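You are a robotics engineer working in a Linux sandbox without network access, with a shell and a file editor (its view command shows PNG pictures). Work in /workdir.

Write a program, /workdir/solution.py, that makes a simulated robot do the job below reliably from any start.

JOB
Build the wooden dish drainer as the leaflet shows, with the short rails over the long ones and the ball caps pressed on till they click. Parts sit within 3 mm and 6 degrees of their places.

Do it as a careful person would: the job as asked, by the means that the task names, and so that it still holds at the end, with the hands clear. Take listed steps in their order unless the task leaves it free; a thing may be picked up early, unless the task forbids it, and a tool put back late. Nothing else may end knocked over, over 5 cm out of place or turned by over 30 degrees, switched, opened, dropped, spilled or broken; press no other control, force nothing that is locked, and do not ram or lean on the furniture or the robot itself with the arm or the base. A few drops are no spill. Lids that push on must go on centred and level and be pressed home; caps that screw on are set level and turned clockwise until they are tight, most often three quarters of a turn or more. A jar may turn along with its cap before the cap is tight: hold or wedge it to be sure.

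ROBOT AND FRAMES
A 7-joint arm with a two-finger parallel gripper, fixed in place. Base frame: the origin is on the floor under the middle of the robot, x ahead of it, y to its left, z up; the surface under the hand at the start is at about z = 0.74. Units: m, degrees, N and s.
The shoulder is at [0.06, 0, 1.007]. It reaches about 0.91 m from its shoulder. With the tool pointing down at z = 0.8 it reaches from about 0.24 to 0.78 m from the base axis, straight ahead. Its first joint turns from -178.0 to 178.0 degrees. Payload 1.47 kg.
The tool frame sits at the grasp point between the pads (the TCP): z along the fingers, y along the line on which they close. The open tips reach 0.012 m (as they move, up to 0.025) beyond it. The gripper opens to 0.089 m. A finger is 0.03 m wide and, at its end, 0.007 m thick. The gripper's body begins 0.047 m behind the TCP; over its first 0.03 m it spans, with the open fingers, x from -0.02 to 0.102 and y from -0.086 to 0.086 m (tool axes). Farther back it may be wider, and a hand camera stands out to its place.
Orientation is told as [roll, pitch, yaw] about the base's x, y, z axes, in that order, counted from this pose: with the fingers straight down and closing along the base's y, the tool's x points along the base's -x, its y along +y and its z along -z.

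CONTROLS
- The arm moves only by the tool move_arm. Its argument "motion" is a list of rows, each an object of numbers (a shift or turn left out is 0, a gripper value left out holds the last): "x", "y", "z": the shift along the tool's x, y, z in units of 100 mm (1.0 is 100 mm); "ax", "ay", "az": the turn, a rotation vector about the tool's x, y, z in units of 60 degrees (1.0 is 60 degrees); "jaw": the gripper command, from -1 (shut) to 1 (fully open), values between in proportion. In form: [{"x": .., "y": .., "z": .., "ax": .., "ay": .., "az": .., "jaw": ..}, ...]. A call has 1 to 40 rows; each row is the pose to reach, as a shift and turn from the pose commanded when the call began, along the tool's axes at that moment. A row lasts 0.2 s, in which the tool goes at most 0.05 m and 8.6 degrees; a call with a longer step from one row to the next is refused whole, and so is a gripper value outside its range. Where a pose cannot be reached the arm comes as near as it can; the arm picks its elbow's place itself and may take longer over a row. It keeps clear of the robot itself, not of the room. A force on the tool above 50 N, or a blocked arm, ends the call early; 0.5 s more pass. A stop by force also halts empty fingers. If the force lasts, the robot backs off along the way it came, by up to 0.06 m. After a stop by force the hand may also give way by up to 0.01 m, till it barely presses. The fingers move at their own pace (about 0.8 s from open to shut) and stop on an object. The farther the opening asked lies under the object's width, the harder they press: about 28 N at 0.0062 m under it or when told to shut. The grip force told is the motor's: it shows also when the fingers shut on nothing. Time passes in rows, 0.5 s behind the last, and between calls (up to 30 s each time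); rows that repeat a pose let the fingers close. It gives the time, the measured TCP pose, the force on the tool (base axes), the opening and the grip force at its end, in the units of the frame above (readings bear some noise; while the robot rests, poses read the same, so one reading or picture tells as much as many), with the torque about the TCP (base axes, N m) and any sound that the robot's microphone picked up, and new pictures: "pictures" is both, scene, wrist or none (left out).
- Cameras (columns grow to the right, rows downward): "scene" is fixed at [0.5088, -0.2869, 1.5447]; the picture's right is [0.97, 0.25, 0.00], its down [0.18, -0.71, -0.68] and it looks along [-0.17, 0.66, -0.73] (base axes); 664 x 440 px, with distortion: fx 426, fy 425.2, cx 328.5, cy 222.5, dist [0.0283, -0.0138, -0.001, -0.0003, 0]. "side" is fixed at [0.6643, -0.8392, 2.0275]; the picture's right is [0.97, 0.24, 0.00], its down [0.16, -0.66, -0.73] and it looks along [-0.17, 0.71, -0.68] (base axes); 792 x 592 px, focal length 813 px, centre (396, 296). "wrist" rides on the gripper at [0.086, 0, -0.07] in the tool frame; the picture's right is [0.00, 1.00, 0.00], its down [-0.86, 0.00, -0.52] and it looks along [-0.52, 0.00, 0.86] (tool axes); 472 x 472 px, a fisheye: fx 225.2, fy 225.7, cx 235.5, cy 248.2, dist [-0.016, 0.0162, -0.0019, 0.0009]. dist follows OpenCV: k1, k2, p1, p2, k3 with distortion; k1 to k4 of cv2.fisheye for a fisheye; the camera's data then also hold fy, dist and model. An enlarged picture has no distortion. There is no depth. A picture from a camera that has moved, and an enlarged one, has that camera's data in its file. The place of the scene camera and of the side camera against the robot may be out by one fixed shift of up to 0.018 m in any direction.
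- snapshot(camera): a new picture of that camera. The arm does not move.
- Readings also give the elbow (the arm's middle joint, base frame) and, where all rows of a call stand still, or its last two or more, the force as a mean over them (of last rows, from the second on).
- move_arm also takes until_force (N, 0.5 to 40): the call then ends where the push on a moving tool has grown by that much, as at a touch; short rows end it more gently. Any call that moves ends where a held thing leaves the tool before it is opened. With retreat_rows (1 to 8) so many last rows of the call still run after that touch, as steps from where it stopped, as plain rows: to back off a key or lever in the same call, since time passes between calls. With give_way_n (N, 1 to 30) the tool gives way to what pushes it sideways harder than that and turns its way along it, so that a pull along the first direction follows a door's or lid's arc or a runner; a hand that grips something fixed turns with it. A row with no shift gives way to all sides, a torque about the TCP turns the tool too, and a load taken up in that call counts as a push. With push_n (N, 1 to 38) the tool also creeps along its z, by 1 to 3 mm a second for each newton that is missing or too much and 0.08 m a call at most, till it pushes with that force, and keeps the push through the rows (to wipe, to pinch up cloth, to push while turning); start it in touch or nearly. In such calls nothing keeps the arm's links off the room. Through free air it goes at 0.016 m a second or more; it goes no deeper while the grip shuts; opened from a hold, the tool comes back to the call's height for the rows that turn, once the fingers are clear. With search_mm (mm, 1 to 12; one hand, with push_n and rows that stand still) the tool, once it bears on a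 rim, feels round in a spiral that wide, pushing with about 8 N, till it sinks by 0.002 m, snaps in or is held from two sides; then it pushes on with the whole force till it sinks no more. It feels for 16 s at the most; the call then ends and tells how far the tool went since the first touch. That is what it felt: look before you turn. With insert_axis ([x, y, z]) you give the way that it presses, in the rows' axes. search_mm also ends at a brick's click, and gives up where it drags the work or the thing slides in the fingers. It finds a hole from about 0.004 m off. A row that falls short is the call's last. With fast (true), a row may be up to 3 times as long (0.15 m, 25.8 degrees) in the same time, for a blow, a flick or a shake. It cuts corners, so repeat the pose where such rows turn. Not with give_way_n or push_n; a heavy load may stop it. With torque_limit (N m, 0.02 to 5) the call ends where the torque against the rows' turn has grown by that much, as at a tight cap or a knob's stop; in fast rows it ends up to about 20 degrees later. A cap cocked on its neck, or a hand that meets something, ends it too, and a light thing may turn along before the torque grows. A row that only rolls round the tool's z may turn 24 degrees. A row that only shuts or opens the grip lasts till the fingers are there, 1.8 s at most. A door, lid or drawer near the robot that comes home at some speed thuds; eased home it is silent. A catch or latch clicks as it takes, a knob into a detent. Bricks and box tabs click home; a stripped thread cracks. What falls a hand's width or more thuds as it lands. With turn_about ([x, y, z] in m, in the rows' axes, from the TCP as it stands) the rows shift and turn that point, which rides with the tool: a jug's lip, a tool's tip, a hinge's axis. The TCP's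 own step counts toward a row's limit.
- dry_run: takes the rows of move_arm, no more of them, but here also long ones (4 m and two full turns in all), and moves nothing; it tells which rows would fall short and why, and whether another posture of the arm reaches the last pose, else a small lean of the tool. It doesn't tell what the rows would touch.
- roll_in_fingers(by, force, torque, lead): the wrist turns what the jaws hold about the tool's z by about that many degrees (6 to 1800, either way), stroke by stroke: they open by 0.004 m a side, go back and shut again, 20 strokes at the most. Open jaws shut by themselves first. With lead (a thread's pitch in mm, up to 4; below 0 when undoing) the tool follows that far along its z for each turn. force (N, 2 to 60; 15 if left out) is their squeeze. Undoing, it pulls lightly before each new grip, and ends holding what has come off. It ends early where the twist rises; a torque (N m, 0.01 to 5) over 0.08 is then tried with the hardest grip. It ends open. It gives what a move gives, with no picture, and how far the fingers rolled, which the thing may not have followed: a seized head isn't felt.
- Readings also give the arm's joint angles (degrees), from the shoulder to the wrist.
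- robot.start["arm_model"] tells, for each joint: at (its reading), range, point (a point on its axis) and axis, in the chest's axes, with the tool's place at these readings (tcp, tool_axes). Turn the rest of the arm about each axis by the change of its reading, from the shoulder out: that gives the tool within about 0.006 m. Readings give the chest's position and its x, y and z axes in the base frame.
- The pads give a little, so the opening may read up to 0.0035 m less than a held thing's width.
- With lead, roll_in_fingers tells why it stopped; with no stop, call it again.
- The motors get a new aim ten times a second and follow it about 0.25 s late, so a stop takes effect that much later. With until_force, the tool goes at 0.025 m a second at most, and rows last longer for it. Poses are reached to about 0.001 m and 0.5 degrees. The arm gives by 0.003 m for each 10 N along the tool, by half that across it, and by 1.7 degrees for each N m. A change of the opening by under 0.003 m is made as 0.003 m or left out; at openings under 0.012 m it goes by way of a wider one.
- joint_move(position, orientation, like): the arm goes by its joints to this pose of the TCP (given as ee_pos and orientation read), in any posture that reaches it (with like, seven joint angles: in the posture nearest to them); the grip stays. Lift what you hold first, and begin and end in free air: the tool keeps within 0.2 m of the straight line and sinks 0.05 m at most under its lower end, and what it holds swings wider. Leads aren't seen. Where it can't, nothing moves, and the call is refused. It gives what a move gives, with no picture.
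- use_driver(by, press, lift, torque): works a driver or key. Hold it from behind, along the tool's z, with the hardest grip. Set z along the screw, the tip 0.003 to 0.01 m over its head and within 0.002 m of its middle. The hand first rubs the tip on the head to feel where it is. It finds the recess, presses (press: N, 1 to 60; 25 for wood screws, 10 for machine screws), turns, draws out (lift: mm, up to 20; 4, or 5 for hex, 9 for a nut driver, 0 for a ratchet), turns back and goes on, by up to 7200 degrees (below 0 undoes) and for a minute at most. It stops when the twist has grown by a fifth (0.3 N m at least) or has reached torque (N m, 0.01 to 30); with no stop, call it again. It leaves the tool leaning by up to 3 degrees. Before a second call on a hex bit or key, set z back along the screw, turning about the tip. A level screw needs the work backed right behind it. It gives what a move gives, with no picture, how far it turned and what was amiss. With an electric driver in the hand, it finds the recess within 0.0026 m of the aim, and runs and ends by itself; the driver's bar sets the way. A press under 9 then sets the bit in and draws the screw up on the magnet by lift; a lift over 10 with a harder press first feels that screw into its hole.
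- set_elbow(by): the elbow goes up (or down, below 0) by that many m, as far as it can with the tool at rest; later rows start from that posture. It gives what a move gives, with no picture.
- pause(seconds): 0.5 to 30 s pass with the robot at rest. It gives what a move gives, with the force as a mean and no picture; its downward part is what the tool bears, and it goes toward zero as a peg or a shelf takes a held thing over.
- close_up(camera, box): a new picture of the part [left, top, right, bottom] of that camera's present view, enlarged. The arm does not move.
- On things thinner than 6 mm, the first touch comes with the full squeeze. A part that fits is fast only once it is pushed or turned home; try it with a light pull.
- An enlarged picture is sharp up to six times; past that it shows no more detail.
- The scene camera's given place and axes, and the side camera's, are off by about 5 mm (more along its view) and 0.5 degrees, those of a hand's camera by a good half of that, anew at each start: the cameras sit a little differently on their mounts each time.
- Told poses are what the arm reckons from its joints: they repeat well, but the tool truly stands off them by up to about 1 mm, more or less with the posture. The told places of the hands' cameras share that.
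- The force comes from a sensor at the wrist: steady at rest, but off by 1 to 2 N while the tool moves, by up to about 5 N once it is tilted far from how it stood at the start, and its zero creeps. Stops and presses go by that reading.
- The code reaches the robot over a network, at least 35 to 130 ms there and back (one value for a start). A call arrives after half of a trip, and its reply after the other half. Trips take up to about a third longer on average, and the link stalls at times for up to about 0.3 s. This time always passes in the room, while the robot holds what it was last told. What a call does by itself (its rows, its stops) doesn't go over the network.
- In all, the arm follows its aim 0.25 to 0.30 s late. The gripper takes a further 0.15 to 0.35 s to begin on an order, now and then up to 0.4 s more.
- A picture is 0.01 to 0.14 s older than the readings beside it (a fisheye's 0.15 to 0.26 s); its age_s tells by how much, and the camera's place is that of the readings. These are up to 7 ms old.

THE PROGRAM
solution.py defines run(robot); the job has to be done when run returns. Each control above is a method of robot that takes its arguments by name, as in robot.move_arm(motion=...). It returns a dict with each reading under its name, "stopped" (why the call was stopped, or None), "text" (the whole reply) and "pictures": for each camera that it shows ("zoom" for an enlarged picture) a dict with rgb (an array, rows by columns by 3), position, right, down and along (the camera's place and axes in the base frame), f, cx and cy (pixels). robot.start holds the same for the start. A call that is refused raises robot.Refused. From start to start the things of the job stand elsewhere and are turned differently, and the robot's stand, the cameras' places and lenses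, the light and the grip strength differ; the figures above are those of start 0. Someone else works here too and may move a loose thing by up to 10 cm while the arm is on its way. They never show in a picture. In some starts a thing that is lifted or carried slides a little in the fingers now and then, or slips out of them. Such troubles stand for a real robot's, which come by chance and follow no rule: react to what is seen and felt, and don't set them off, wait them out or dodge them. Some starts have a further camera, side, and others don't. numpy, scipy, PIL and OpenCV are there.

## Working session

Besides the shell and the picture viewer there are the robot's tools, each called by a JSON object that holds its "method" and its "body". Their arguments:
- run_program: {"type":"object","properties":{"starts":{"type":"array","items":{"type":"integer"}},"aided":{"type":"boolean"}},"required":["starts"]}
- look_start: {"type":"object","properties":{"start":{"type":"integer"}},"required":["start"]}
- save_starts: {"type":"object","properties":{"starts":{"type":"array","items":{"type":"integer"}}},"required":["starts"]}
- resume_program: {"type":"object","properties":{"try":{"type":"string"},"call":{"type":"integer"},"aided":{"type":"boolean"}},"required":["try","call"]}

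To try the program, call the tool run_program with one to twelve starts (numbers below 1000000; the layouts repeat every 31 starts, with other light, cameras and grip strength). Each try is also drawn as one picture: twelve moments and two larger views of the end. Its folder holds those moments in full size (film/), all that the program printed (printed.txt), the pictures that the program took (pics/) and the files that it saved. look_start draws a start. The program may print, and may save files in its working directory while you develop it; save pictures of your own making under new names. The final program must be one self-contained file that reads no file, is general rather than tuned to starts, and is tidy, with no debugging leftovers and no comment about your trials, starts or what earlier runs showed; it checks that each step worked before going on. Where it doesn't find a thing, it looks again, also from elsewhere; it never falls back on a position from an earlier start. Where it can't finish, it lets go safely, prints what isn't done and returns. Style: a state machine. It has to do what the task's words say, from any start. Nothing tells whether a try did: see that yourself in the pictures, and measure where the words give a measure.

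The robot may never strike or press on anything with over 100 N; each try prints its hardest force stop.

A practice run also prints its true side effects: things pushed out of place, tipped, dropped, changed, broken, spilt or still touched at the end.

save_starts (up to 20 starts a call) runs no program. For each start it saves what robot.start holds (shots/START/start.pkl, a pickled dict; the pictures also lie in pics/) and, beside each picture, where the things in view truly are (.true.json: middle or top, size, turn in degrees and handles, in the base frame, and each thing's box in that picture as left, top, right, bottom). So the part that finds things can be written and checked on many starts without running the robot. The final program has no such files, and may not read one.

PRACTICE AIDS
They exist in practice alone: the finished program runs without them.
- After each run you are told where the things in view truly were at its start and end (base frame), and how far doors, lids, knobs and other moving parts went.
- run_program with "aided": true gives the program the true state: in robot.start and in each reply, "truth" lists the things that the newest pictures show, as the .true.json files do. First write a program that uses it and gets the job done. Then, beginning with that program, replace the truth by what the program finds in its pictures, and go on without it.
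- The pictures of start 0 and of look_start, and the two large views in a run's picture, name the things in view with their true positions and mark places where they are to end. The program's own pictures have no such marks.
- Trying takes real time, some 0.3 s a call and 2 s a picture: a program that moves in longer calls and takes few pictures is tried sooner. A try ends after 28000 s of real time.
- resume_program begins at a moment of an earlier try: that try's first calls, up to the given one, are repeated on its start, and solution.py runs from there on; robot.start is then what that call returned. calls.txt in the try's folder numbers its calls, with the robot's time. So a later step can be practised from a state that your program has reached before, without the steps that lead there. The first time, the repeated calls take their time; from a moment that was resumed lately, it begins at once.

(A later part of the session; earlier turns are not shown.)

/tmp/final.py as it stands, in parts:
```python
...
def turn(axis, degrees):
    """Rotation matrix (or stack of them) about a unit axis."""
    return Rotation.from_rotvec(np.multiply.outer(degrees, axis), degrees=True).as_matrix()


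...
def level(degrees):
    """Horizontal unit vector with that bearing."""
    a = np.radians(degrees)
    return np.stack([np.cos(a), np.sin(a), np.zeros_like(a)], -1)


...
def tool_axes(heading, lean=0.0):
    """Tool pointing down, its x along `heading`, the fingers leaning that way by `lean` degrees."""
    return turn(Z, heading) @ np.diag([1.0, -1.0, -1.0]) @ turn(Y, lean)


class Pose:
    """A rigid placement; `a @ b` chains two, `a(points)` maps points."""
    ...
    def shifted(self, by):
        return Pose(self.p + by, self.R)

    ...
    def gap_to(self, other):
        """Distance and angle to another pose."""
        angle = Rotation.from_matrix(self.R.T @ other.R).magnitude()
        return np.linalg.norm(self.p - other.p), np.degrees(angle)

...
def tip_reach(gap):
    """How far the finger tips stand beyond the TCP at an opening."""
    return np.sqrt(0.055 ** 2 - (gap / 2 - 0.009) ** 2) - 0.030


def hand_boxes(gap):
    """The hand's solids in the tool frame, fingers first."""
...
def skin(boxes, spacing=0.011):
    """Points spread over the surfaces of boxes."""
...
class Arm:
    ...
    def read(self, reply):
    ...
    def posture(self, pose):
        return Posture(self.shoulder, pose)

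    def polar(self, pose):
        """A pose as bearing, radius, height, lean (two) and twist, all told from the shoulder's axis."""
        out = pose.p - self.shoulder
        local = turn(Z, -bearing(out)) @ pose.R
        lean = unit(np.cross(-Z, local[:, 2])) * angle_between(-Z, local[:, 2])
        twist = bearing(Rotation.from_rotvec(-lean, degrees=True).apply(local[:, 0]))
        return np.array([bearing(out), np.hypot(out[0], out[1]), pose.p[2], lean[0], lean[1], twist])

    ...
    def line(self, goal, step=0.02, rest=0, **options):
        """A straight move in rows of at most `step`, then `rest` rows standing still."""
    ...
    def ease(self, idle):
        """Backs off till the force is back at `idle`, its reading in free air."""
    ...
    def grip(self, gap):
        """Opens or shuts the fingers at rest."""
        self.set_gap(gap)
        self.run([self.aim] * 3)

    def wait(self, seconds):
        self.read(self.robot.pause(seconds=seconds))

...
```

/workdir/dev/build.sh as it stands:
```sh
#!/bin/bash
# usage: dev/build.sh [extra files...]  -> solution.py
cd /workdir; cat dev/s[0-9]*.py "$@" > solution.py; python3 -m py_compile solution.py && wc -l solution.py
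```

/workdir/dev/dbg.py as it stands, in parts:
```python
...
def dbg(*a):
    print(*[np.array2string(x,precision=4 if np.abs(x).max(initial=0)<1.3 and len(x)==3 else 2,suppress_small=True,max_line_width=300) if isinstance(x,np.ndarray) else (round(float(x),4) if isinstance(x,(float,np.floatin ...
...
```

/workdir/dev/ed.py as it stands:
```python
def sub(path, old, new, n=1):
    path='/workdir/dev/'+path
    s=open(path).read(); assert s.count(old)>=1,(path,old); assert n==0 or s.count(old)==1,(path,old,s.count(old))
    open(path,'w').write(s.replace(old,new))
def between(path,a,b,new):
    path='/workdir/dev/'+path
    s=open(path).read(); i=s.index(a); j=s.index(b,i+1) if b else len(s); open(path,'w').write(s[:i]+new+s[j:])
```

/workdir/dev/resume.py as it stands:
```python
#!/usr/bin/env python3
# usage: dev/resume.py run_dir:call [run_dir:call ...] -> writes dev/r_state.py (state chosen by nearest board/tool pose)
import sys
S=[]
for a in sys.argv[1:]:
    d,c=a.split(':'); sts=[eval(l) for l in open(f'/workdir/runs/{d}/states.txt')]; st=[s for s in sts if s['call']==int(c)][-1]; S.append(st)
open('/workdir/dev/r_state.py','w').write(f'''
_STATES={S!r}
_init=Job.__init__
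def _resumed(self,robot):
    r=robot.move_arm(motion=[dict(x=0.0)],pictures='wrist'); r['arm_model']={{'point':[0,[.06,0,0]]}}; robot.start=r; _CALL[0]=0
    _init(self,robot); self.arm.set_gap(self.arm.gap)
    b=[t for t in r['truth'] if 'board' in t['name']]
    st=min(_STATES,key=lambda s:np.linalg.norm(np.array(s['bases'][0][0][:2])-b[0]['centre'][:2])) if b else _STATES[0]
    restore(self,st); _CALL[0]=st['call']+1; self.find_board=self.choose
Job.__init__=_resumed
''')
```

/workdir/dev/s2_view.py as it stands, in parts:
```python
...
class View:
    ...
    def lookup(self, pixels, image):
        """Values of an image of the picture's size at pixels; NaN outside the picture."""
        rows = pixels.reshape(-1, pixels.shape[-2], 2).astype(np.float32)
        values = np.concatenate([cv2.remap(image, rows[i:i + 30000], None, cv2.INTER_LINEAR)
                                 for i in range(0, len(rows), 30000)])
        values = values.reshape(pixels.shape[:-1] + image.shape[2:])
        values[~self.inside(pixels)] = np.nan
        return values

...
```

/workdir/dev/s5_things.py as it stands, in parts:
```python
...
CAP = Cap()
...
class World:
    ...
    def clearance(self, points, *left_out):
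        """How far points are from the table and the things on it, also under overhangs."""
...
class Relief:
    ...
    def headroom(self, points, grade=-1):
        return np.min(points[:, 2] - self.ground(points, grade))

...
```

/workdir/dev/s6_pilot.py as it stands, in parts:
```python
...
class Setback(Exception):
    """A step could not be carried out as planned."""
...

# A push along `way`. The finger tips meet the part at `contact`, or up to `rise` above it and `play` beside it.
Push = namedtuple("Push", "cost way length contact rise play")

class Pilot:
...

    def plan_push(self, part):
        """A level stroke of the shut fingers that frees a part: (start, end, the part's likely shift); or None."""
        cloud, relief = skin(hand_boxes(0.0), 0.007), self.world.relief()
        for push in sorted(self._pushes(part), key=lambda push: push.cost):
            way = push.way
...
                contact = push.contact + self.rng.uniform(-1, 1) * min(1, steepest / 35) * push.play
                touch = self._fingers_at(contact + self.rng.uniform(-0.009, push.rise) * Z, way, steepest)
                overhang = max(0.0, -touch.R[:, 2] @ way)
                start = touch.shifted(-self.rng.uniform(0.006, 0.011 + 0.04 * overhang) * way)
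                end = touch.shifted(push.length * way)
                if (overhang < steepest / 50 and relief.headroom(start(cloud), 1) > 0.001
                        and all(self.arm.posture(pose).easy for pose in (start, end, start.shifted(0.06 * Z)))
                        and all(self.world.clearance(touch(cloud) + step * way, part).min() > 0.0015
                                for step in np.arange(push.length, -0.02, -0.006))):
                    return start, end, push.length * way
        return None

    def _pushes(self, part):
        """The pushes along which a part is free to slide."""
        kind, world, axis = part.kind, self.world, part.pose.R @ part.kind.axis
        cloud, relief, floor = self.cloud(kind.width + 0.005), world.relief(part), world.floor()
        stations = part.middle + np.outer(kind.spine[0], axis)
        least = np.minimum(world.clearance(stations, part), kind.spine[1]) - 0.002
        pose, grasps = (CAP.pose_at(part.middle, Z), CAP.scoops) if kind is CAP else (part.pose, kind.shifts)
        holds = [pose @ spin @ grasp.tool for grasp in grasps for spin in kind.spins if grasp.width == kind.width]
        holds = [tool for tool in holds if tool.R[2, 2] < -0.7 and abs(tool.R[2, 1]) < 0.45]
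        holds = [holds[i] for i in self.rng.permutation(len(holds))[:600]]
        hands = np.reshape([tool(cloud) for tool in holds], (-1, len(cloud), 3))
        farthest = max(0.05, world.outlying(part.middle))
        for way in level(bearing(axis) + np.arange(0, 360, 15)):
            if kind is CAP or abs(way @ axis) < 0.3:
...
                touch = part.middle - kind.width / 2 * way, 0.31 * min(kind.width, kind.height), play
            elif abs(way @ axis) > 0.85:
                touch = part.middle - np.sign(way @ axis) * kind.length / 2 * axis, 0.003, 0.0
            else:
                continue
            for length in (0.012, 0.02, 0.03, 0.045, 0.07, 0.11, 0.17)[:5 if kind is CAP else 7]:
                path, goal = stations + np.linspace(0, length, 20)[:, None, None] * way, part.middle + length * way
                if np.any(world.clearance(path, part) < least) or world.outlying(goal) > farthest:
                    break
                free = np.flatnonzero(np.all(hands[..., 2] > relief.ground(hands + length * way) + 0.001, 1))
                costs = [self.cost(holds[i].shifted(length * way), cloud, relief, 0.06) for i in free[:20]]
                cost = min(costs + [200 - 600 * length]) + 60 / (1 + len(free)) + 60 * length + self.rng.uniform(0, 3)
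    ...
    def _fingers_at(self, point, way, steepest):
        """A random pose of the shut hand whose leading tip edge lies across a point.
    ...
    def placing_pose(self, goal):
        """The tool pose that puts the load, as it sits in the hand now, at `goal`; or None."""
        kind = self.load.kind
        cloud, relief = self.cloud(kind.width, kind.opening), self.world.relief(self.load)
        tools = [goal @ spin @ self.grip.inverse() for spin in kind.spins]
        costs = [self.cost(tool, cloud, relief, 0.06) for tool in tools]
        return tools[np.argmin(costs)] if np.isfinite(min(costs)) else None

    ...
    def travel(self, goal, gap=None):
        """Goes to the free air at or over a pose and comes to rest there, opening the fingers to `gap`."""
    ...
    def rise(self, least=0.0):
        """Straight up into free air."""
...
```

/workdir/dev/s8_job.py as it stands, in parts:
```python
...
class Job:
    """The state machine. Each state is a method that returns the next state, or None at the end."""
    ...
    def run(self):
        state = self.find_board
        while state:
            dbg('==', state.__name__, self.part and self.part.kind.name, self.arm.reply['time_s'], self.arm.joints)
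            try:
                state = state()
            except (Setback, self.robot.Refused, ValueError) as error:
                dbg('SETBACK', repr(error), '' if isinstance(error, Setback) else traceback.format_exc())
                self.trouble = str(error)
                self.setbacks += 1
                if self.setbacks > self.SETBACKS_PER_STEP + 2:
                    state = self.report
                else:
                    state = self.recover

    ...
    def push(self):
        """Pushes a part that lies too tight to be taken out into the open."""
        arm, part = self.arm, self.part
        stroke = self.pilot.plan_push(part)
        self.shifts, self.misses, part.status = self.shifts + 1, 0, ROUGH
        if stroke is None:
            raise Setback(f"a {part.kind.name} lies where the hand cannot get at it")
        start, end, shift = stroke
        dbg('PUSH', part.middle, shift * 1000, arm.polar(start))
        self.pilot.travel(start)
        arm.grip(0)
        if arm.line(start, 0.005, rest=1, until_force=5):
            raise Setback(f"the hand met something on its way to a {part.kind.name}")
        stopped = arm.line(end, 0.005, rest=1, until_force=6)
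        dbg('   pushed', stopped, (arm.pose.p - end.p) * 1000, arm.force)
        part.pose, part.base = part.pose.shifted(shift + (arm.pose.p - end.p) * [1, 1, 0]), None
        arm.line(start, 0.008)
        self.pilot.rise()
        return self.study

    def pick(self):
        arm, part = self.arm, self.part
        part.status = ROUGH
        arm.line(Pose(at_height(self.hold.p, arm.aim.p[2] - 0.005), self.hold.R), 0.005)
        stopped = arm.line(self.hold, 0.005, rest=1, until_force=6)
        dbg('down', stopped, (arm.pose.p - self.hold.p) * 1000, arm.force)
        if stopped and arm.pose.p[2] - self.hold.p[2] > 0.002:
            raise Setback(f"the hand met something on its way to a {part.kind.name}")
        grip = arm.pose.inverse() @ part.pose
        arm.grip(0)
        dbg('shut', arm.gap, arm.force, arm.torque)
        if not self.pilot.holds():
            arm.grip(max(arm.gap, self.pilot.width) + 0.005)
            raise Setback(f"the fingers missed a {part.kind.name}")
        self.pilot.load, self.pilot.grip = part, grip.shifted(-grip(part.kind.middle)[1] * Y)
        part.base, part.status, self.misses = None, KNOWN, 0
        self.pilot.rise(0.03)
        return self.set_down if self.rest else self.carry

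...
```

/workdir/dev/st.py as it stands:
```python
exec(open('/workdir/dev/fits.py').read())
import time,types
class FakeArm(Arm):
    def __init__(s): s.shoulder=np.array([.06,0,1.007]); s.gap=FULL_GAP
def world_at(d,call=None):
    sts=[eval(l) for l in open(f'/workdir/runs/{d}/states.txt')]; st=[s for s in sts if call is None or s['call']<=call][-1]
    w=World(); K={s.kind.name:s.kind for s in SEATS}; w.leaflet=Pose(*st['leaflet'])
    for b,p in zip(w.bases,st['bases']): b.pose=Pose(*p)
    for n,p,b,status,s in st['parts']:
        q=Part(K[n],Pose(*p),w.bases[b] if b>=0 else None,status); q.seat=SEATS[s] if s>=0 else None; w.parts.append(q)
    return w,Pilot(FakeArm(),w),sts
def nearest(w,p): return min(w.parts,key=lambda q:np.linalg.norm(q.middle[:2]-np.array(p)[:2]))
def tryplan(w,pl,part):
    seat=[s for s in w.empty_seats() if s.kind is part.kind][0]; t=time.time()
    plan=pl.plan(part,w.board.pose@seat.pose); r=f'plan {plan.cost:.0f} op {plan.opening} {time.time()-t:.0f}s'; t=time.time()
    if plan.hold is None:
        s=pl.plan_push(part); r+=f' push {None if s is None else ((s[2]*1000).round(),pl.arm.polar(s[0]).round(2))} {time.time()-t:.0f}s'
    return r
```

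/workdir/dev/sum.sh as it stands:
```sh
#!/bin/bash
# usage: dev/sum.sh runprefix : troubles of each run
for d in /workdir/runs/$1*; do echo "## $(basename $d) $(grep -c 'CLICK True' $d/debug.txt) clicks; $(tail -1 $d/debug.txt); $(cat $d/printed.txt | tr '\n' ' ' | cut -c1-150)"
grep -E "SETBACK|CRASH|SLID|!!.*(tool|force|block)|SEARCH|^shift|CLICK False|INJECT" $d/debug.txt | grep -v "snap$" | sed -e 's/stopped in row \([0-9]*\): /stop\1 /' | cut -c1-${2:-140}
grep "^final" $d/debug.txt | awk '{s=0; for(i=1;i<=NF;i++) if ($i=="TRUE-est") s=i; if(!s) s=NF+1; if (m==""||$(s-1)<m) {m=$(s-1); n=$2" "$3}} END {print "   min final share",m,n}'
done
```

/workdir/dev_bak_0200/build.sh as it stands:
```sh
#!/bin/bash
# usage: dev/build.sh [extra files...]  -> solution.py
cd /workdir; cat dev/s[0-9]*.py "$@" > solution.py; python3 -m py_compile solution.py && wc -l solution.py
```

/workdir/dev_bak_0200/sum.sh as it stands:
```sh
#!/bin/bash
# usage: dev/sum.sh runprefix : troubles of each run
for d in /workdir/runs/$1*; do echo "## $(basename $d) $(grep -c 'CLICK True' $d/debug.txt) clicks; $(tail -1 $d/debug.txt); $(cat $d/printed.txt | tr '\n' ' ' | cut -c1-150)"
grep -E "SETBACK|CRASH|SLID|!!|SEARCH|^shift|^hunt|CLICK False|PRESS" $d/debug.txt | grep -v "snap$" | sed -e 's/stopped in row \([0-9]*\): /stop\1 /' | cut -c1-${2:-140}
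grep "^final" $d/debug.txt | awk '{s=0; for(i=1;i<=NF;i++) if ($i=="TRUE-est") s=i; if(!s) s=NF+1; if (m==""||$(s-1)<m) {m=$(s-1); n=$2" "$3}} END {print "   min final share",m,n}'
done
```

```bash
cd /workdir; cat > dev/e10.py <<'E'

# ---- development only: caps dropped at chosen places of the board
_SPOTS=[(72,5),(66,-12),(40,55),(80,14)]
_carry=Job.carry
def _drop_carry(self):
    if not hasattr(self,'_done'): self._done=[]
    if self.seat in self._done or self.part.kind is not CAP: return _carry(self)
    x,y=_SPOTS[len(self._done)]; self._done.append(self.seat); arm=self.arm
    self.pilot.travel(self.pilot.placing_pose(self.world.board.pose@Pose((x/1000,y/1000,.1))))
    arm.grip(.036); arm.wait(.5); arm.grip(0)
    dbg('INJECT',x,y)
    raise Setback('injected')
_drop_carry.__name__='carry'; Job.carry=_drop_carry
E
grep "state at call" runs/017_start35/debug.txt | grep "seated 14" | head -1; grep "state at call" runs/017_start36/debug.txt | grep "seated 14" | head -1
```

```text
   state at call 305 seated 14
   state at call 322 seated 14
```

```bash
cd /workdir && python3 dev/resume.py 017_start35:305 017_start36:322 && dev/build.sh dev/dbg.py dev/r_state.py dev/e10.py
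```

```text
2185 solution.py
```

{"method": "resume_program", "body": {"try": "017_start35", "call": 305, "aided": true}}

```text
start 35: the program ran to its end; ended at 574 s after 31 calls; force stops 0; side effects: none; picture: runs/021_start35/film.png
truly, at the start (base frame, m): drilled drainer board middle [0.437, 0.092, 0.752], turned -86.0 degrees; plate peg middle [0.41, -0.145, 0.807], turned -90.0 degrees; plate peg middle [0.41, -0.215, 0.807], turned -90.0 degrees; plate peg middle [0.41, -0.285, 0.807], turned -90.0 degrees; plate peg middle [0.47, -0.145, 0.807], turned -90.0 degrees; plate peg middle [0.47, -0.215, 0.807], turned -90.0 degrees; plate peg middle [0.47, -0.285, 0.807], turned -90.0 degrees; corner post middle [0.55, -0.128, 0.8], turned -90.0 degrees; corner post middle [0.55, -0.186, 0.8], turned -90.0 degrees; corner post middle [0.55, -0.244, 0.8], turned -90.0 degrees; corner post middle [0.55, -0.302, 0.8], turned -90.0 degrees; long rail middle [0.434, 0.522, 0.767], turned -9.0 degrees; short rail middle [0.426, 0.466, 0.767], turned -9.0 degrees; long rail middle [0.417, 0.411, 0.767], turned -9.0 degrees; short rail middle [0.408, 0.356, 0.767], turned -9.0 degrees; cutlery pot middle [0.343, -0.219, 0.807], turned -54.0 degrees
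truly, at the end (base frame, m): drilled drainer board middle [0.436, 0.092, 0.752], turned -86.0 degrees; plate peg middle [0.469, 0.182, 0.801], turned -71.0 degrees; plate peg middle [0.477, 0.095, 0.801], turned -11.0 degrees; plate peg middle [0.393, 0.132, 0.801], turned 4.0 degrees; plate peg middle [0.473, 0.139, 0.801], turned -11.0 degrees; plate peg middle [0.39, 0.176, 0.801], turned -23.0 degrees; plate peg middle [0.397, 0.088, 0.801], turned 4.0 degrees; corner post middle [0.528, 0.231, 0.794], turned 4.0 degrees; corner post middle [0.549, -0.032, 0.794], turned -40.0 degrees; corner post middle [0.325, 0.216, 0.794], turned 95.0 degrees; corner post middle [0.345, -0.048, 0.794], turned -70.0 degrees; long rail middle [0.336, 0.084, 0.815], turned 94.0 degrees; short rail middle [0.448, -0.04, 0.825], turned 4.0 degrees; long rail middle [0.538, 0.1, 0.815], turned -85.0 degrees; short rail middle [0.427, 0.223, 0.825], turned 4.0 degrees; cutlery pot middle [0.343, -0.219, 0.807], turned -54.0 degrees
crash error("OpenCV(4.12.0) /io/opencv/modules/imgproc/src/imgwarp.cpp:1713: error: (-215:Assertion failed
```

```bash
cd /workdir && dev/sum.sh 021 | head -50; grep -E "PUSH|pushed|^study|^down|^shut" runs/021_*/debug.txt | head -50 | cut -c1-120
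```

```text
## 021_start35 0 clicks; cpu 17.9724 calls 336; crash error("OpenCV(4.12.0) /io/opencv/modules/imgproc/src/imgwarp.cpp:1713: error: (-215:Assertion failed 
INJECT 72 5
SETBACK Setback('injected') 
CRASH Traceback (most recent call last):
   min final share  
study ball cap [ 0.2432 -0.0936  0.7392] [-0.01 -0.04  0.13  0.17 -1.45  0.  ] 218 0.5892
down None [-0.6902  0.4832 -0.3048] [-0.1  0.2 -0.3]
shut 0.0255 [-0.11  0.12 -0.22] [-0.04 -0.05  0.03]
```

```bash
cd /workdir && tail -32 runs/021_*/debug.txt | cut -c1-170
```

```text
== choose ball cap 563.3 [  4.3 -21.2  -1.5 157.8   0.   23.5  -1.4]
   state at call 330 seated 14
== hunt ball cap 563.3 [  4.3 -21.2  -1.5 157.8   0.   23.5  -1.4]
board [0.1215 0.6573 0.    ] 0.0194 732 0.624
CRASH Traceback (most recent call last):
  File "solution.py", line 2143, in run
    try: _run(_Spy(robot))
         ~~~~^^^^^^^^^^^^^
  File "solution.py", line 2093, in run
    Job(robot).run()
    ~~~~~~~~~~~~~~^^
  File "solution.py", line 1725, in run
    state = state()
  File "solution.py", line 1835, in hunt
    found = eyes.candidates(part, views, centre)
  File "solution.py", line 1664, in candidates
    balls = self.balls(views, centre, 0.4, part)
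  File "solution.py", line 1699, in balls
    return find_balls(self.clues(views, *sought), np.vstack([points] + perched))
  File "solution.py", line 1449, in find_balls
    points = points[np.any([np.nan_to_num(clue.greenness(points)) > 0.4 for clue in clues], 0)]
                                          ~~~~~~~~~~~~~~^^^^^^^^
  File "solution.py", line 1391, in greenness
    return self.view.lookup(self.view.project(points), self.green)
           ~~~~~~~~~~~~~~~~^^^^^^^^^^^^^^^^^^^^^^^^^^^^^^^^^^^^^^^
  File "solution.py", line 160, in lookup
    values = np.concatenate([cv2.remap(image, rows[i:i + 30000], None, cv2.INTER_LINEAR)
                             ~~~~~~~~~^^^^^^^^^^^^^^^^^^^^^^^^^^^^^^^^^^^^^^^^^^^^^^^^^^
cv2.error: OpenCV(4.12.0) /io/opencv/modules/imgproc/src/imgwarp.cpp:1713: error: (-215:Assertion failed) dst.cols < SHRT_MAX && dst.rows < SHRT_MAX && src.cols < SHRT_MA


cpu 17.9724 calls 336
```

```bash
cd /workdir && cat > /tmp/edit12.py <<'E'
exec(open('/workdir/dev/ed.py').read())
sub('s2_view.py','''        rows = pixels.reshape(-1, pixels.shape[-2], 2).astype(np.float32)
        values = np.concatenate([cv2.remap(image, rows[i:i + 30000], None, cv2.INTER_LINEAR)
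                                 for i in range(0, len(rows), 30000)])
        values = values.reshape(pixels.shape[:-1] + image.shape[2:])
''','''        count = pixels.size // 2
        rows = np.zeros((count // 1024 + 1, 1024, 2), np.float32)
        rows.reshape(-1, 2)[:count] = pixels.reshape(-1, 2)
        values = cv2.remap(image, rows, None, cv2.INTER_LINEAR).reshape(-1, *image.shape[2:])[:count]
        values = values.reshape(pixels.shape[:-1] + image.shape[2:])
''')
sub('s8_job.py','except (Setback, self.robot.Refused, ValueError) as error:','except (Setback, self.robot.Refused, ValueError, IndexError, cv2.error) as error:')
E
python3 /tmp/edit12.py; dev/build.sh dev/dbg.py dev/r_state.py dev/e10.py
```

```text
2186 solution.py
```

{"method": "resume_program", "body": {"try": "017_start35", "call": 305, "aided": true}}

```text
start 35: the program ran to its end; ended at 1243 s after 247 calls; force stops 0; side effects: none; picture: runs/022_start35/film.png
truly, at the start (base frame, m): drilled drainer board middle [0.437, 0.092, 0.752], turned -86.0 degrees; plate peg middle [0.41, -0.145, 0.807], turned -90.0 degrees; plate peg middle [0.41, -0.215, 0.807], turned -90.0 degrees; plate peg middle [0.41, -0.285, 0.807], turned -90.0 degrees; plate peg middle [0.47, -0.145, 0.807], turned -90.0 degrees; plate peg middle [0.47, -0.215, 0.807], turned -90.0 degrees; plate peg middle [0.47, -0.285, 0.807], turned -90.0 degrees; corner post middle [0.55, -0.128, 0.8], turned -90.0 degrees; corner post middle [0.55, -0.186, 0.8], turned -90.0 degrees; corner post middle [0.55, -0.244, 0.8], turned -90.0 degrees; corner post middle [0.55, -0.302, 0.8], turned -90.0 degrees; long rail middle [0.434, 0.522, 0.767], turned -9.0 degrees; short rail middle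 [0.426, 0.466, 0.767], turned -9.0 degrees; long rail middle [0.417, 0.411, 0.767], turned -9.0 degrees; short rail middle [0.408, 0.356, 0.767], turned -9.0 degrees; cutlery pot middle [0.343, -0.219, 0.807], turned -54.0 degrees
truly, at the end (base frame, m): drilled drainer board middle [0.436, 0.092, 0.752], turned -86.0 degrees; plate peg middle [0.469, 0.182, 0.801], turned -71.0 degrees; plate peg middle [0.477, 0.095, 0.801], turned -11.0 degrees; plate peg middle [0.393, 0.132, 0.801], turned 4.0 degrees; plate peg middle [0.473, 0.139, 0.801], turned -11.0 degrees; plate peg middle [0.39, 0.176, 0.801], turned -23.0 degrees; plate peg middle [0.397, 0.088, 0.801], turned 4.0 degrees; corner post middle [0.528, 0.231, 0.794], turned 4.0 degrees; corner post middle [0.549, -0.032, 0.794], turned -39.0 degrees; corner post middle [0.325, 0.216, 0.794], turned 95.0 degrees; corner post middle [0.345, -0.048, 0.794], turned -70.0 degrees; long rail middle [0.336, 0.084, 0.815], turned 94.0 degrees; short rail middle [0.447, -0.041, 0.825], turned 4.0 degrees; long rail middle [0.538, 0.099, 0.815], turned -85.0 degrees; short rail middle [0.427, 0.223, 0.825], turned 4.0 degrees; cutlery pot middle [0.343, -0.219, 0.807], turned -54.0 degrees
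Not done: 4 x ball cap, 1 x cutlery pot still to be fitted (a ball cap cannot be brought into a good hold).
```

```bash
cd /workdir && grep -E "PUSH|pushed|^study|^down|^shut|^shift|SETBACK|INJECT|CLICK|CRASH" runs/022_*/debug.txt | head -90 | cut -c1-110
```

```text
study ball cap [ 0.2432 -0.0936  0.7388] [-0.07  0.02  0.19  0.23 -6.8   0.  ] 221 0.6005
down None [-0.0465  0.5713 -0.1272] [ 0.   0.6 -0.3]
shut 0.0255 [-0.12  0.44 -0.26] [-0.09  0.01  0.02]
INJECT 72 5
SETBACK Setback('injected') 
study ball cap [0.4226 0.0036 0.7479] [-0.15 -0.02 -0.09 -2.34 -0.82  0.  ] 77 0.4936
PUSH [0.4267 0.0059 0.7597] [11.61  3.03  0.  ] [ -0.13   0.33   0.79  -5.     9.12 -75.23]
   pushed stopped in row 7: the force on the tool changed by as much as was asked; the commanded pose now lies
study ball cap [0.4278 0.017  0.7574] [ 0.48  0.22 -0.57 -0.09  2.99  0.  ] 126 0.5727
PUSH [0.4266 0.0045 0.7584] [11.84  1.98  0.  ] [  0.52   0.34   0.79   0.92   5.83 -81.01]
   pushed stopped in row 6: the force on the tool changed by as much as was asked; the commanded pose now lies
study ball cap [0.4274 0.0166 0.7571] [ 0.34  0.02 -0.23  0.    0.97  0.  ] 118 0.5619
SETBACK Setback('a ball cap lies where the hand cannot get at it') 
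study ball cap [0.4279 0.0171 0.7576] [-0.06  0.03  0.61 -2.02 -5.39  0.  ] 121 0.5654
PUSH [0.4273 0.0045 0.7587] [11.98 -0.6   0.  ] [  0.11   0.34   0.79  -2.74  14.29 -92.98]
   pushed stopped in row 7: the force on the tool changed by as much as was asked; the commanded pose now lies
study ball cap [0.4329 0.0035 0.7478] [-0.23  0.28 -0.03  3.29  2.    0.  ] 81 0.5062
PUSH [0.4331 0.0065 0.7601] [11.76  2.37  0.  ] [ -1.14   0.35   0.79  -7.49   5.89 -77.45]
   pushed stopped in row 6: the force on the tool changed by as much as was asked; the commanded pose now lies
study ball cap [0.4322 0.0163 0.757 ] [-0.02 -0.06 -0.05 -0.22  0.29  0.  ] 112 0.5333
PUSH [0.432  0.0037 0.7585] [20.   -0.26  0.  ] [ -0.98   0.35   0.79  -1.95   6.63 -89.78]
   pushed stopped in row 5: the force on the tool changed by as much as was asked; the commanded pose now lies
study ball cap [0.4319 0.0168 0.7573] [-0.17 -0.04 -0.47 -1.5   1.03  0.  ] 113 0.5381
SETBACK Setback('a ball cap lies where the hand cannot get at it') 
study ball cap [0.4319 0.0164 0.7571] [ 0.08  0.05 -0.11 -0.01 -0.42  0.  ] 136 0.5312
SETBACK Setback('a ball cap lies where the hand cannot get at it') 
study ball cap [0.4321 0.0165 0.7572] [ 0.25 -0.15 -0.12  0.48  0.7   0.  ] 112 0.5572
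PUSH [0.4321 0.0039 0.7587] [12.   -0.03  0.  ] [  1.42   0.35   0.79   0.3    4.77 -91.55]
   pushed stopped in row 5: the force on the tool changed by as much as was asked; the commanded pose now lies
study ball cap [0.4325 0.0165 0.7576] [-0.03 -0.14 -0.14 -0.6   0.77  0.  ] 119 0.5561
PUSH [0.4321 0.0039 0.7591] [19.99 -0.57  0.  ] [  1.61   0.34   0.79  -0.79   4.91 -93.26]
   pushed stopped in row 7: the force on the tool changed by as much as was asked; the commanded pose now lies
study ball cap [0.4327 0.0161 0.7571] [ 0.11  0.17  0.08  0.1  -0.21  0.  ] 132 0.5946
PUSH [0.4323 0.0036 0.7587] [19.99 -0.57  0.  ] [  2.1    0.34   0.79   9.07  18.31 -93.74]
   pushed stopped in row 9: the force on the tool changed by as much as was asked; the commanded pose now lies
study ball cap [0.4324 0.0163 0.7574] [ 0.28 -0.11 -0.27  0.35  0.85  0.  ] 131 0.6298
PUSH [0.4325 0.0037 0.7589] [12.   0.1  0. ] [  2.44   0.34   0.79  -0.43   3.93 -91.98]
   pushed stopped in row 7: the force on the tool changed by as much as was asked; the commanded pose now lies
study ball cap [0.4326 0.0164 0.7573] [ 0.12  0.08 -0.31 -0.43  1.47  0.  ] 114 0.5229
SETBACK Setback('a ball cap lies where the hand cannot get at it') 
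study ball cap [0.4324 0.0047 0.7477] [-0.12 -0.02  0.04 -1.38 -6.33  0.  ] 71 0.582
PUSH [0.4331 0.0053 0.7603] [19.32  5.18  0.  ] [ -0.77   0.34   0.79  -4.09  10.53 -74.23]
   pushed stopped in row 7: the force on the tool changed by as much as was asked; the commanded pose now lies
study ball cap [0.4323 0.0164 0.7569] [ 0.38  0.13 -0.3  -2.5   0.33  0.  ] 113 0.4871
SETBACK Setback('a ball cap lies where the hand cannot get at it') 
study ball cap [0.434  0.0039 0.7481] [ 0.02  0.16  0.14 -1.31  2.18  0.  ] 77 0.6417
```

```bash
cd /workdir && cat > /tmp/edit13.py <<'E'
exec(open('/workdir/dev/ed.py').read())
between('s6_pilot.py','    def plan_push(self, part):','    def _pushes(self, part):','''    def plan_push(self, part):
        """A level stroke of the shut fingers that frees a part, or None."""
        cloud, relief = skin(hand_boxes(0.0), 0.007), self.world.relief()
        for push in sorted(self._pushes(part), key=lambda push: push.cost):
            for stroke in self._strokes(part, push):
                start, end = stroke.start, stroke.end
                if (relief.headroom(start(cloud), 1) > 0.001
                        and all(self.arm.posture(pose).easy for pose in (start, end, start.shifted(0.06 * Z)))
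                        and all(self.world.clearance(start(cloud) + t * (end.p - start.p), part).min() > 0.0015
                                for t in np.linspace(1, 0, 3 + int(start.gap_to(end)[0] / 0.006)))):
                    return stroke
        return None

    def _strokes(self, part, push):
        """Random strokes for a push: those that roll a ball under the finger tips, then those against a part's side."""
        rng, shift = self.rng, push.length * push.way
        for _ in range(80 * (part.kind is CAP)):
            axes = turn(level(rng.uniform(0, 360)), rng.uniform(0, 6)) @ tool_axes(rng.uniform(0, 360))
            if np.all(np.abs(shift @ axes)[:2] < [0.026, 0.0125]):
                start = Pose(part.middle + (CAP.width / 2 + 0.004) * Z - shift / 2 - tip_reach(0.0) * axes[:, 2], axes)
                yield Stroke(start, start.shifted(2 * shift - 0.004 * Z), shift, True)
        for steepest in np.repeat((5, 15, 25, 35, 50), (100, 100, 150, 300, 300)):
            contact = push.contact + rng.uniform(-1, 1) * min(1, steepest / 35) * push.play
            touch = self._fingers_at(contact + rng.uniform(-0.009, 0.003) * Z, push.way, steepest)
            overhang = max(0.0, -touch.R[:, 2] @ push.way)
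            if overhang < steepest / 50:
                start = touch.shifted(-rng.uniform(0.006, 0.011 + 0.04 * overhang) * push.way)
                yield Stroke(start, touch.shifted(shift), shift, False)

''')
sub('s6_pilot.py','''# A push along `way`. The finger tips meet the part at `contact`, or up to `rise` above it and `play` beside it.
Push = namedtuple("Push", "cost way length contact rise play")''','''# A way for a part to slide, and where to push it: at `contact`, or up to `play` beside that.
Push = namedtuple("Push", "cost way length contact play")

# A move of the shut fingers, with the shift that it should give to a part.
Stroke = namedtuple("Stroke", "start end shift is_rolling")''')
sub('s6_pilot.py','''                play = (kind.length / 2 - 0.003) * axis * (kind is not CAP)
                touch = part.middle - kind.width / 2 * way, 0.31 * min(kind.width, kind.height), play
''','''                touch = part.middle - kind.width / 2 * way, (kind.length / 2 - 0.003) * axis * (kind is not CAP)
''')
sub('s6_pilot.py',' * axis, 0.003, 0.0\n',' * axis, 0.0\n')
between('s8_job.py','        start, end, shift = stroke','    def pick(self):','''        start, end, shift, is_rolling = stroke
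        dbg('PUSH', is_rolling, part.middle, shift * 1000, arm.polar(start))
        self.pilot.travel(start)
        arm.grip(0)
        if arm.line(start, 0.005, rest=2, until_force=5):
            raise Setback(f"the hand met something on its way to a {part.kind.name}")
        if is_rolling:
            idle = arm.force
            arm.line(start.shifted(-0.008 * Z), 0.002, until_force=2)
            arm.line(arm.aim.shifted(2 * shift), 0.002, push_n=3, insert_axis=(-arm.aim.R[2]).tolist())
            dbg('   pushed', arm.reply['stopped'], (arm.pose.p - end.p) * 1000, arm.force - idle)
            arm.ease(idle)
        else:
            stopped = arm.line(end, 0.005, rest=1, until_force=6)
            dbg('   pushed', stopped and stopped[:20], (arm.pose.p - end.p) * 1000, arm.force)
            shift = shift + (arm.pose.p - end.p) * [1, 1, 0]
            arm.line(start, 0.008)
        part.pose, part.base = part.pose.shifted(shift), None
        self.pilot.rise()
        return self.study

''')
E
python3 /tmp/edit13.py; sed -i 's/None if s is None else ((s\[2\]\*1000).round(),/None if s is None else (s[3],(s[2]*1000).round(),/' dev/st.py;  dev/build.sh dev/dbg.py dev/r_state.py dev/e10.py
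```

```text
2207 solution.py
```

{"method": "resume_program", "body": {"try": "017_start35", "call": 305, "aided": true}}

```text
start 35: the program ran to its end; ended at 1577 s after 362 calls; force stops 0; side effects: none; picture: runs/023_start35/film.png
truly, at the start (base frame, m): drilled drainer board middle [0.437, 0.092, 0.752], turned -86.0 degrees; plate peg middle [0.41, -0.145, 0.807], turned -90.0 degrees; plate peg middle [0.41, -0.215, 0.807], turned -90.0 degrees; plate peg middle [0.41, -0.285, 0.807], turned -90.0 degrees; plate peg middle [0.47, -0.145, 0.807], turned -90.0 degrees; plate peg middle [0.47, -0.215, 0.807], turned -90.0 degrees; plate peg middle [0.47, -0.285, 0.807], turned -90.0 degrees; corner post middle [0.55, -0.128, 0.8], turned -90.0 degrees; corner post middle [0.55, -0.186, 0.8], turned -90.0 degrees; corner post middle [0.55, -0.244, 0.8], turned -90.0 degrees; corner post middle [0.55, -0.302, 0.8], turned -90.0 degrees; long rail middle [0.434, 0.522, 0.767], turned -9.0 degrees; short rail middle [0.426, 0.466, 0.767], turned -9.0 degrees; long rail middle [0.417, 0.411, 0.767], turned -9.0 degrees; short rail middle [0.408, 0.356, 0.767], turned -9.0 degrees; cutlery pot middle [0.343, -0.219, 0.807], turned -54.0 degrees
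truly, at the end (base frame, m): drilled drainer board middle [0.436, 0.092, 0.752], turned -86.0 degrees; plate peg middle [0.469, 0.182, 0.801], turned -71.0 degrees; plate peg middle [0.477, 0.095, 0.801], turned -11.0 degrees; plate peg middle [0.393, 0.132, 0.801], turned 4.0 degrees; plate peg middle [0.473, 0.139, 0.801], turned -11.0 degrees; plate peg middle [0.39, 0.176, 0.801], turned -23.0 degrees; plate peg middle [0.397, 0.088, 0.801], turned 4.0 degrees; corner post middle [0.528, 0.231, 0.794], turned 4.0 degrees; corner post middle [0.549, -0.032, 0.794], turned -41.0 degrees; corner post middle [0.325, 0.216, 0.794], turned 95.0 degrees; corner post middle [0.345, -0.048, 0.794], turned -70.0 degrees; long rail middle [0.336, 0.084, 0.815], turned 94.0 degrees; short rail middle [0.447, -0.04, 0.825], turned 4.0 degrees; long rail middle [0.539, 0.1, 0.815], turned -85.0 degrees; short rail middle [0.426, 0.223, 0.825], turned 4.0 degrees; cutlery pot middle [0.343, -0.219, 0.807], turned -54.0 degrees
Not done: 3 x ball cap, 1 x cutlery pot still to be fitted (a ball cap cannot be brought into a good hold).
```

```bash
cd /workdir && grep -E "PUSH|pushed|^down|^shift|SETBACK|INJECT|CLICK|CRASH" runs/023_*/debug.txt | head -70 | cut -c1-110
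```

```text
down None [-0.4481  0.2002  0.6047] [-0.1  0.4  0.1]
INJECT 72 5
SETBACK Setback('injected') 
PUSH True [0.4405 0.004  0.7587] [ 2.96 11.63  0.  ] [ -0.24   0.38   0.8   -0.94  -1.82 -87.7 ]
   pushed None [0.22 0.22 1.62] [-0.33  0.23  2.52]
PUSH True [0.4464 0.024  0.758 ] [-14.14 -14.14   0.  ] [   4.46    0.39    0.8     0.31   -0.   -105.22]
   pushed None [-0.33 -0.62  1.32] [-0.18 -0.07  2.11]
SETBACK Setback('a ball cap lies where the hand cannot get at it') 
PUSH True [0.4265 0.0075 0.7601] [14.14 14.14  0.  ] [  -0.05    0.36    0.8     1.24   -5.47 -105.15]
   pushed None [ 0.5585 -0.5748 -0.6258] [-0.05 -1.12  3.89]
shift 39.6332 [ 2.88  0.38  0.78  0.   -0.   87.12] 0.031
down None [-0.4499 -0.0283  1.1494] [-0.8  0.8  2.9]
down None [ 0.0705  0.6635 -0.5834] [-0.9  0.7 -0.3]
CLICK True [ 4.8  1.6 -1.6] [-1.67 -0.91 18.53]
down None [-0.4845  0.076  -0.1504] [-0.5  0.4 -0.4]
INJECT 66 -12
SETBACK Setback('injected') 
SETBACK Setback('a ball cap lies where the hand cannot get at it') 
PUSH True [0.4323 0.0373 0.7601] [ 9.8  -6.92  0.  ] [  6.3    0.37   0.8    0.15   0.02 -72.61]
   pushed None [0.9782 0.0125 0.1387] [0.09 0.36 3.73]
SETBACK Setback('a ball cap lies where the hand cannot get at it') 
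SETBACK Setback('a ball cap lies where the hand cannot get at it') 
SETBACK Setback('a ball cap lies where the hand cannot get at it') 
SETBACK Setback('a ball cap lies where the hand cannot get at it') 
SETBACK Setback('a ball cap lies where the hand cannot get at it') 
SETBACK Setback('a ball cap lies where the hand cannot get at it') 
SETBACK Setback('a ball cap lies where the hand cannot get at it') 
SETBACK Setback('a ball cap lies where the hand cannot get at it') 
SETBACK Setback('a ball cap lies where the hand cannot get at it') 
SETBACK Setback('a ball cap lies where the hand cannot get at it') 
SETBACK Setback('a ball cap lies where the hand cannot get at it') 
SETBACK Setback('a ball cap lies where the hand cannot get at it') 
SETBACK Setback('a ball cap lies where the hand cannot get at it') 
```

```bash
cd /workdir && ls dev && wc -l dev/s[0-9]*.py && cat dev/build.sh dev/final.sh dev/sum.sh
```

```text
base.py
build.sh
cases.py
dbg.py
e1.py
e10.py
e2.py
e3.py
e4.py
e5.py
e6.py
e7.py
e8.py
e9.py
ed.py
final.py
final.sh
fits.py
meas1.py
meas2.py
off.py
par.sh
r_state.py
resume.py
s0_head.py
s1_geom.py
s2_view.py
s3_edges.py
s4_arm.py
s5_things.py
s6_pilot.py
s7_eyes.py
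s8_job.py
show.sh
slides.py
st.py
sum.sh
t1.py
t10.py
t11.py
t12.py
t13.py
t14.py
t15.py
t16.py
t2.py
t3.py
t4.py
t5.py
t6.py
t7.py
t8.py
t9.py
x_ball.py
x_search.py
    10 dev/s0_head.py
    82 dev/s1_geom.py
    89 dev/s2_view.py
   237 dev/s3_edges.py
   187 dev/s4_arm.py
   462 dev/s5_things.py
   292 dev/s6_pilot.py
   354 dev/s7_eyes.py
   402 dev/s8_job.py
  2115 total
#!/bin/bash
# usage: dev/build.sh [extra files...]  -> solution.py
cd /workdir; cat dev/s[0-9]*.py "$@" > solution.py; python3 -m py_compile solution.py && wc -l solution.py
#!/bin/bash
cd /workdir; python3 dev/final.py "$@" && python3 -m py_compile ${1:-solution.py} && python3 -m pyflakes ${1:-solution.py} 2>&1 | head
#!/bin/bash
# usage: dev/sum.sh runprefix : troubles of each run
for d in /workdir/runs/$1*; do echo "## $(basename $d) $(grep -c 'CLICK True' $d/debug.txt) clicks; $(tail -1 $d/debug.txt); $(cat $d/printed.txt | tr '\n' ' ' | cut -c1-150)"
grep -E "SETBACK|CRASH|SLID|!!.*(tool|force|block)|SEARCH|^shift|CLICK False|INJECT" $d/debug.txt | grep -v "snap$" | sed -e 's/stopped in row \([0-9]*\): /stop\1 /' | cut -c1-${2:-140}
grep "^final" $d/debug.txt | awk '{s=0; for(i=1;i<=NF;i++) if ($i=="TRUE-est") s=i; if(!s) s=NF+1; if (m==""||$(s-1)<m) {m=$(s-1); n=$2" "$3}} END {print "   min final share",m,n}'
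done
```

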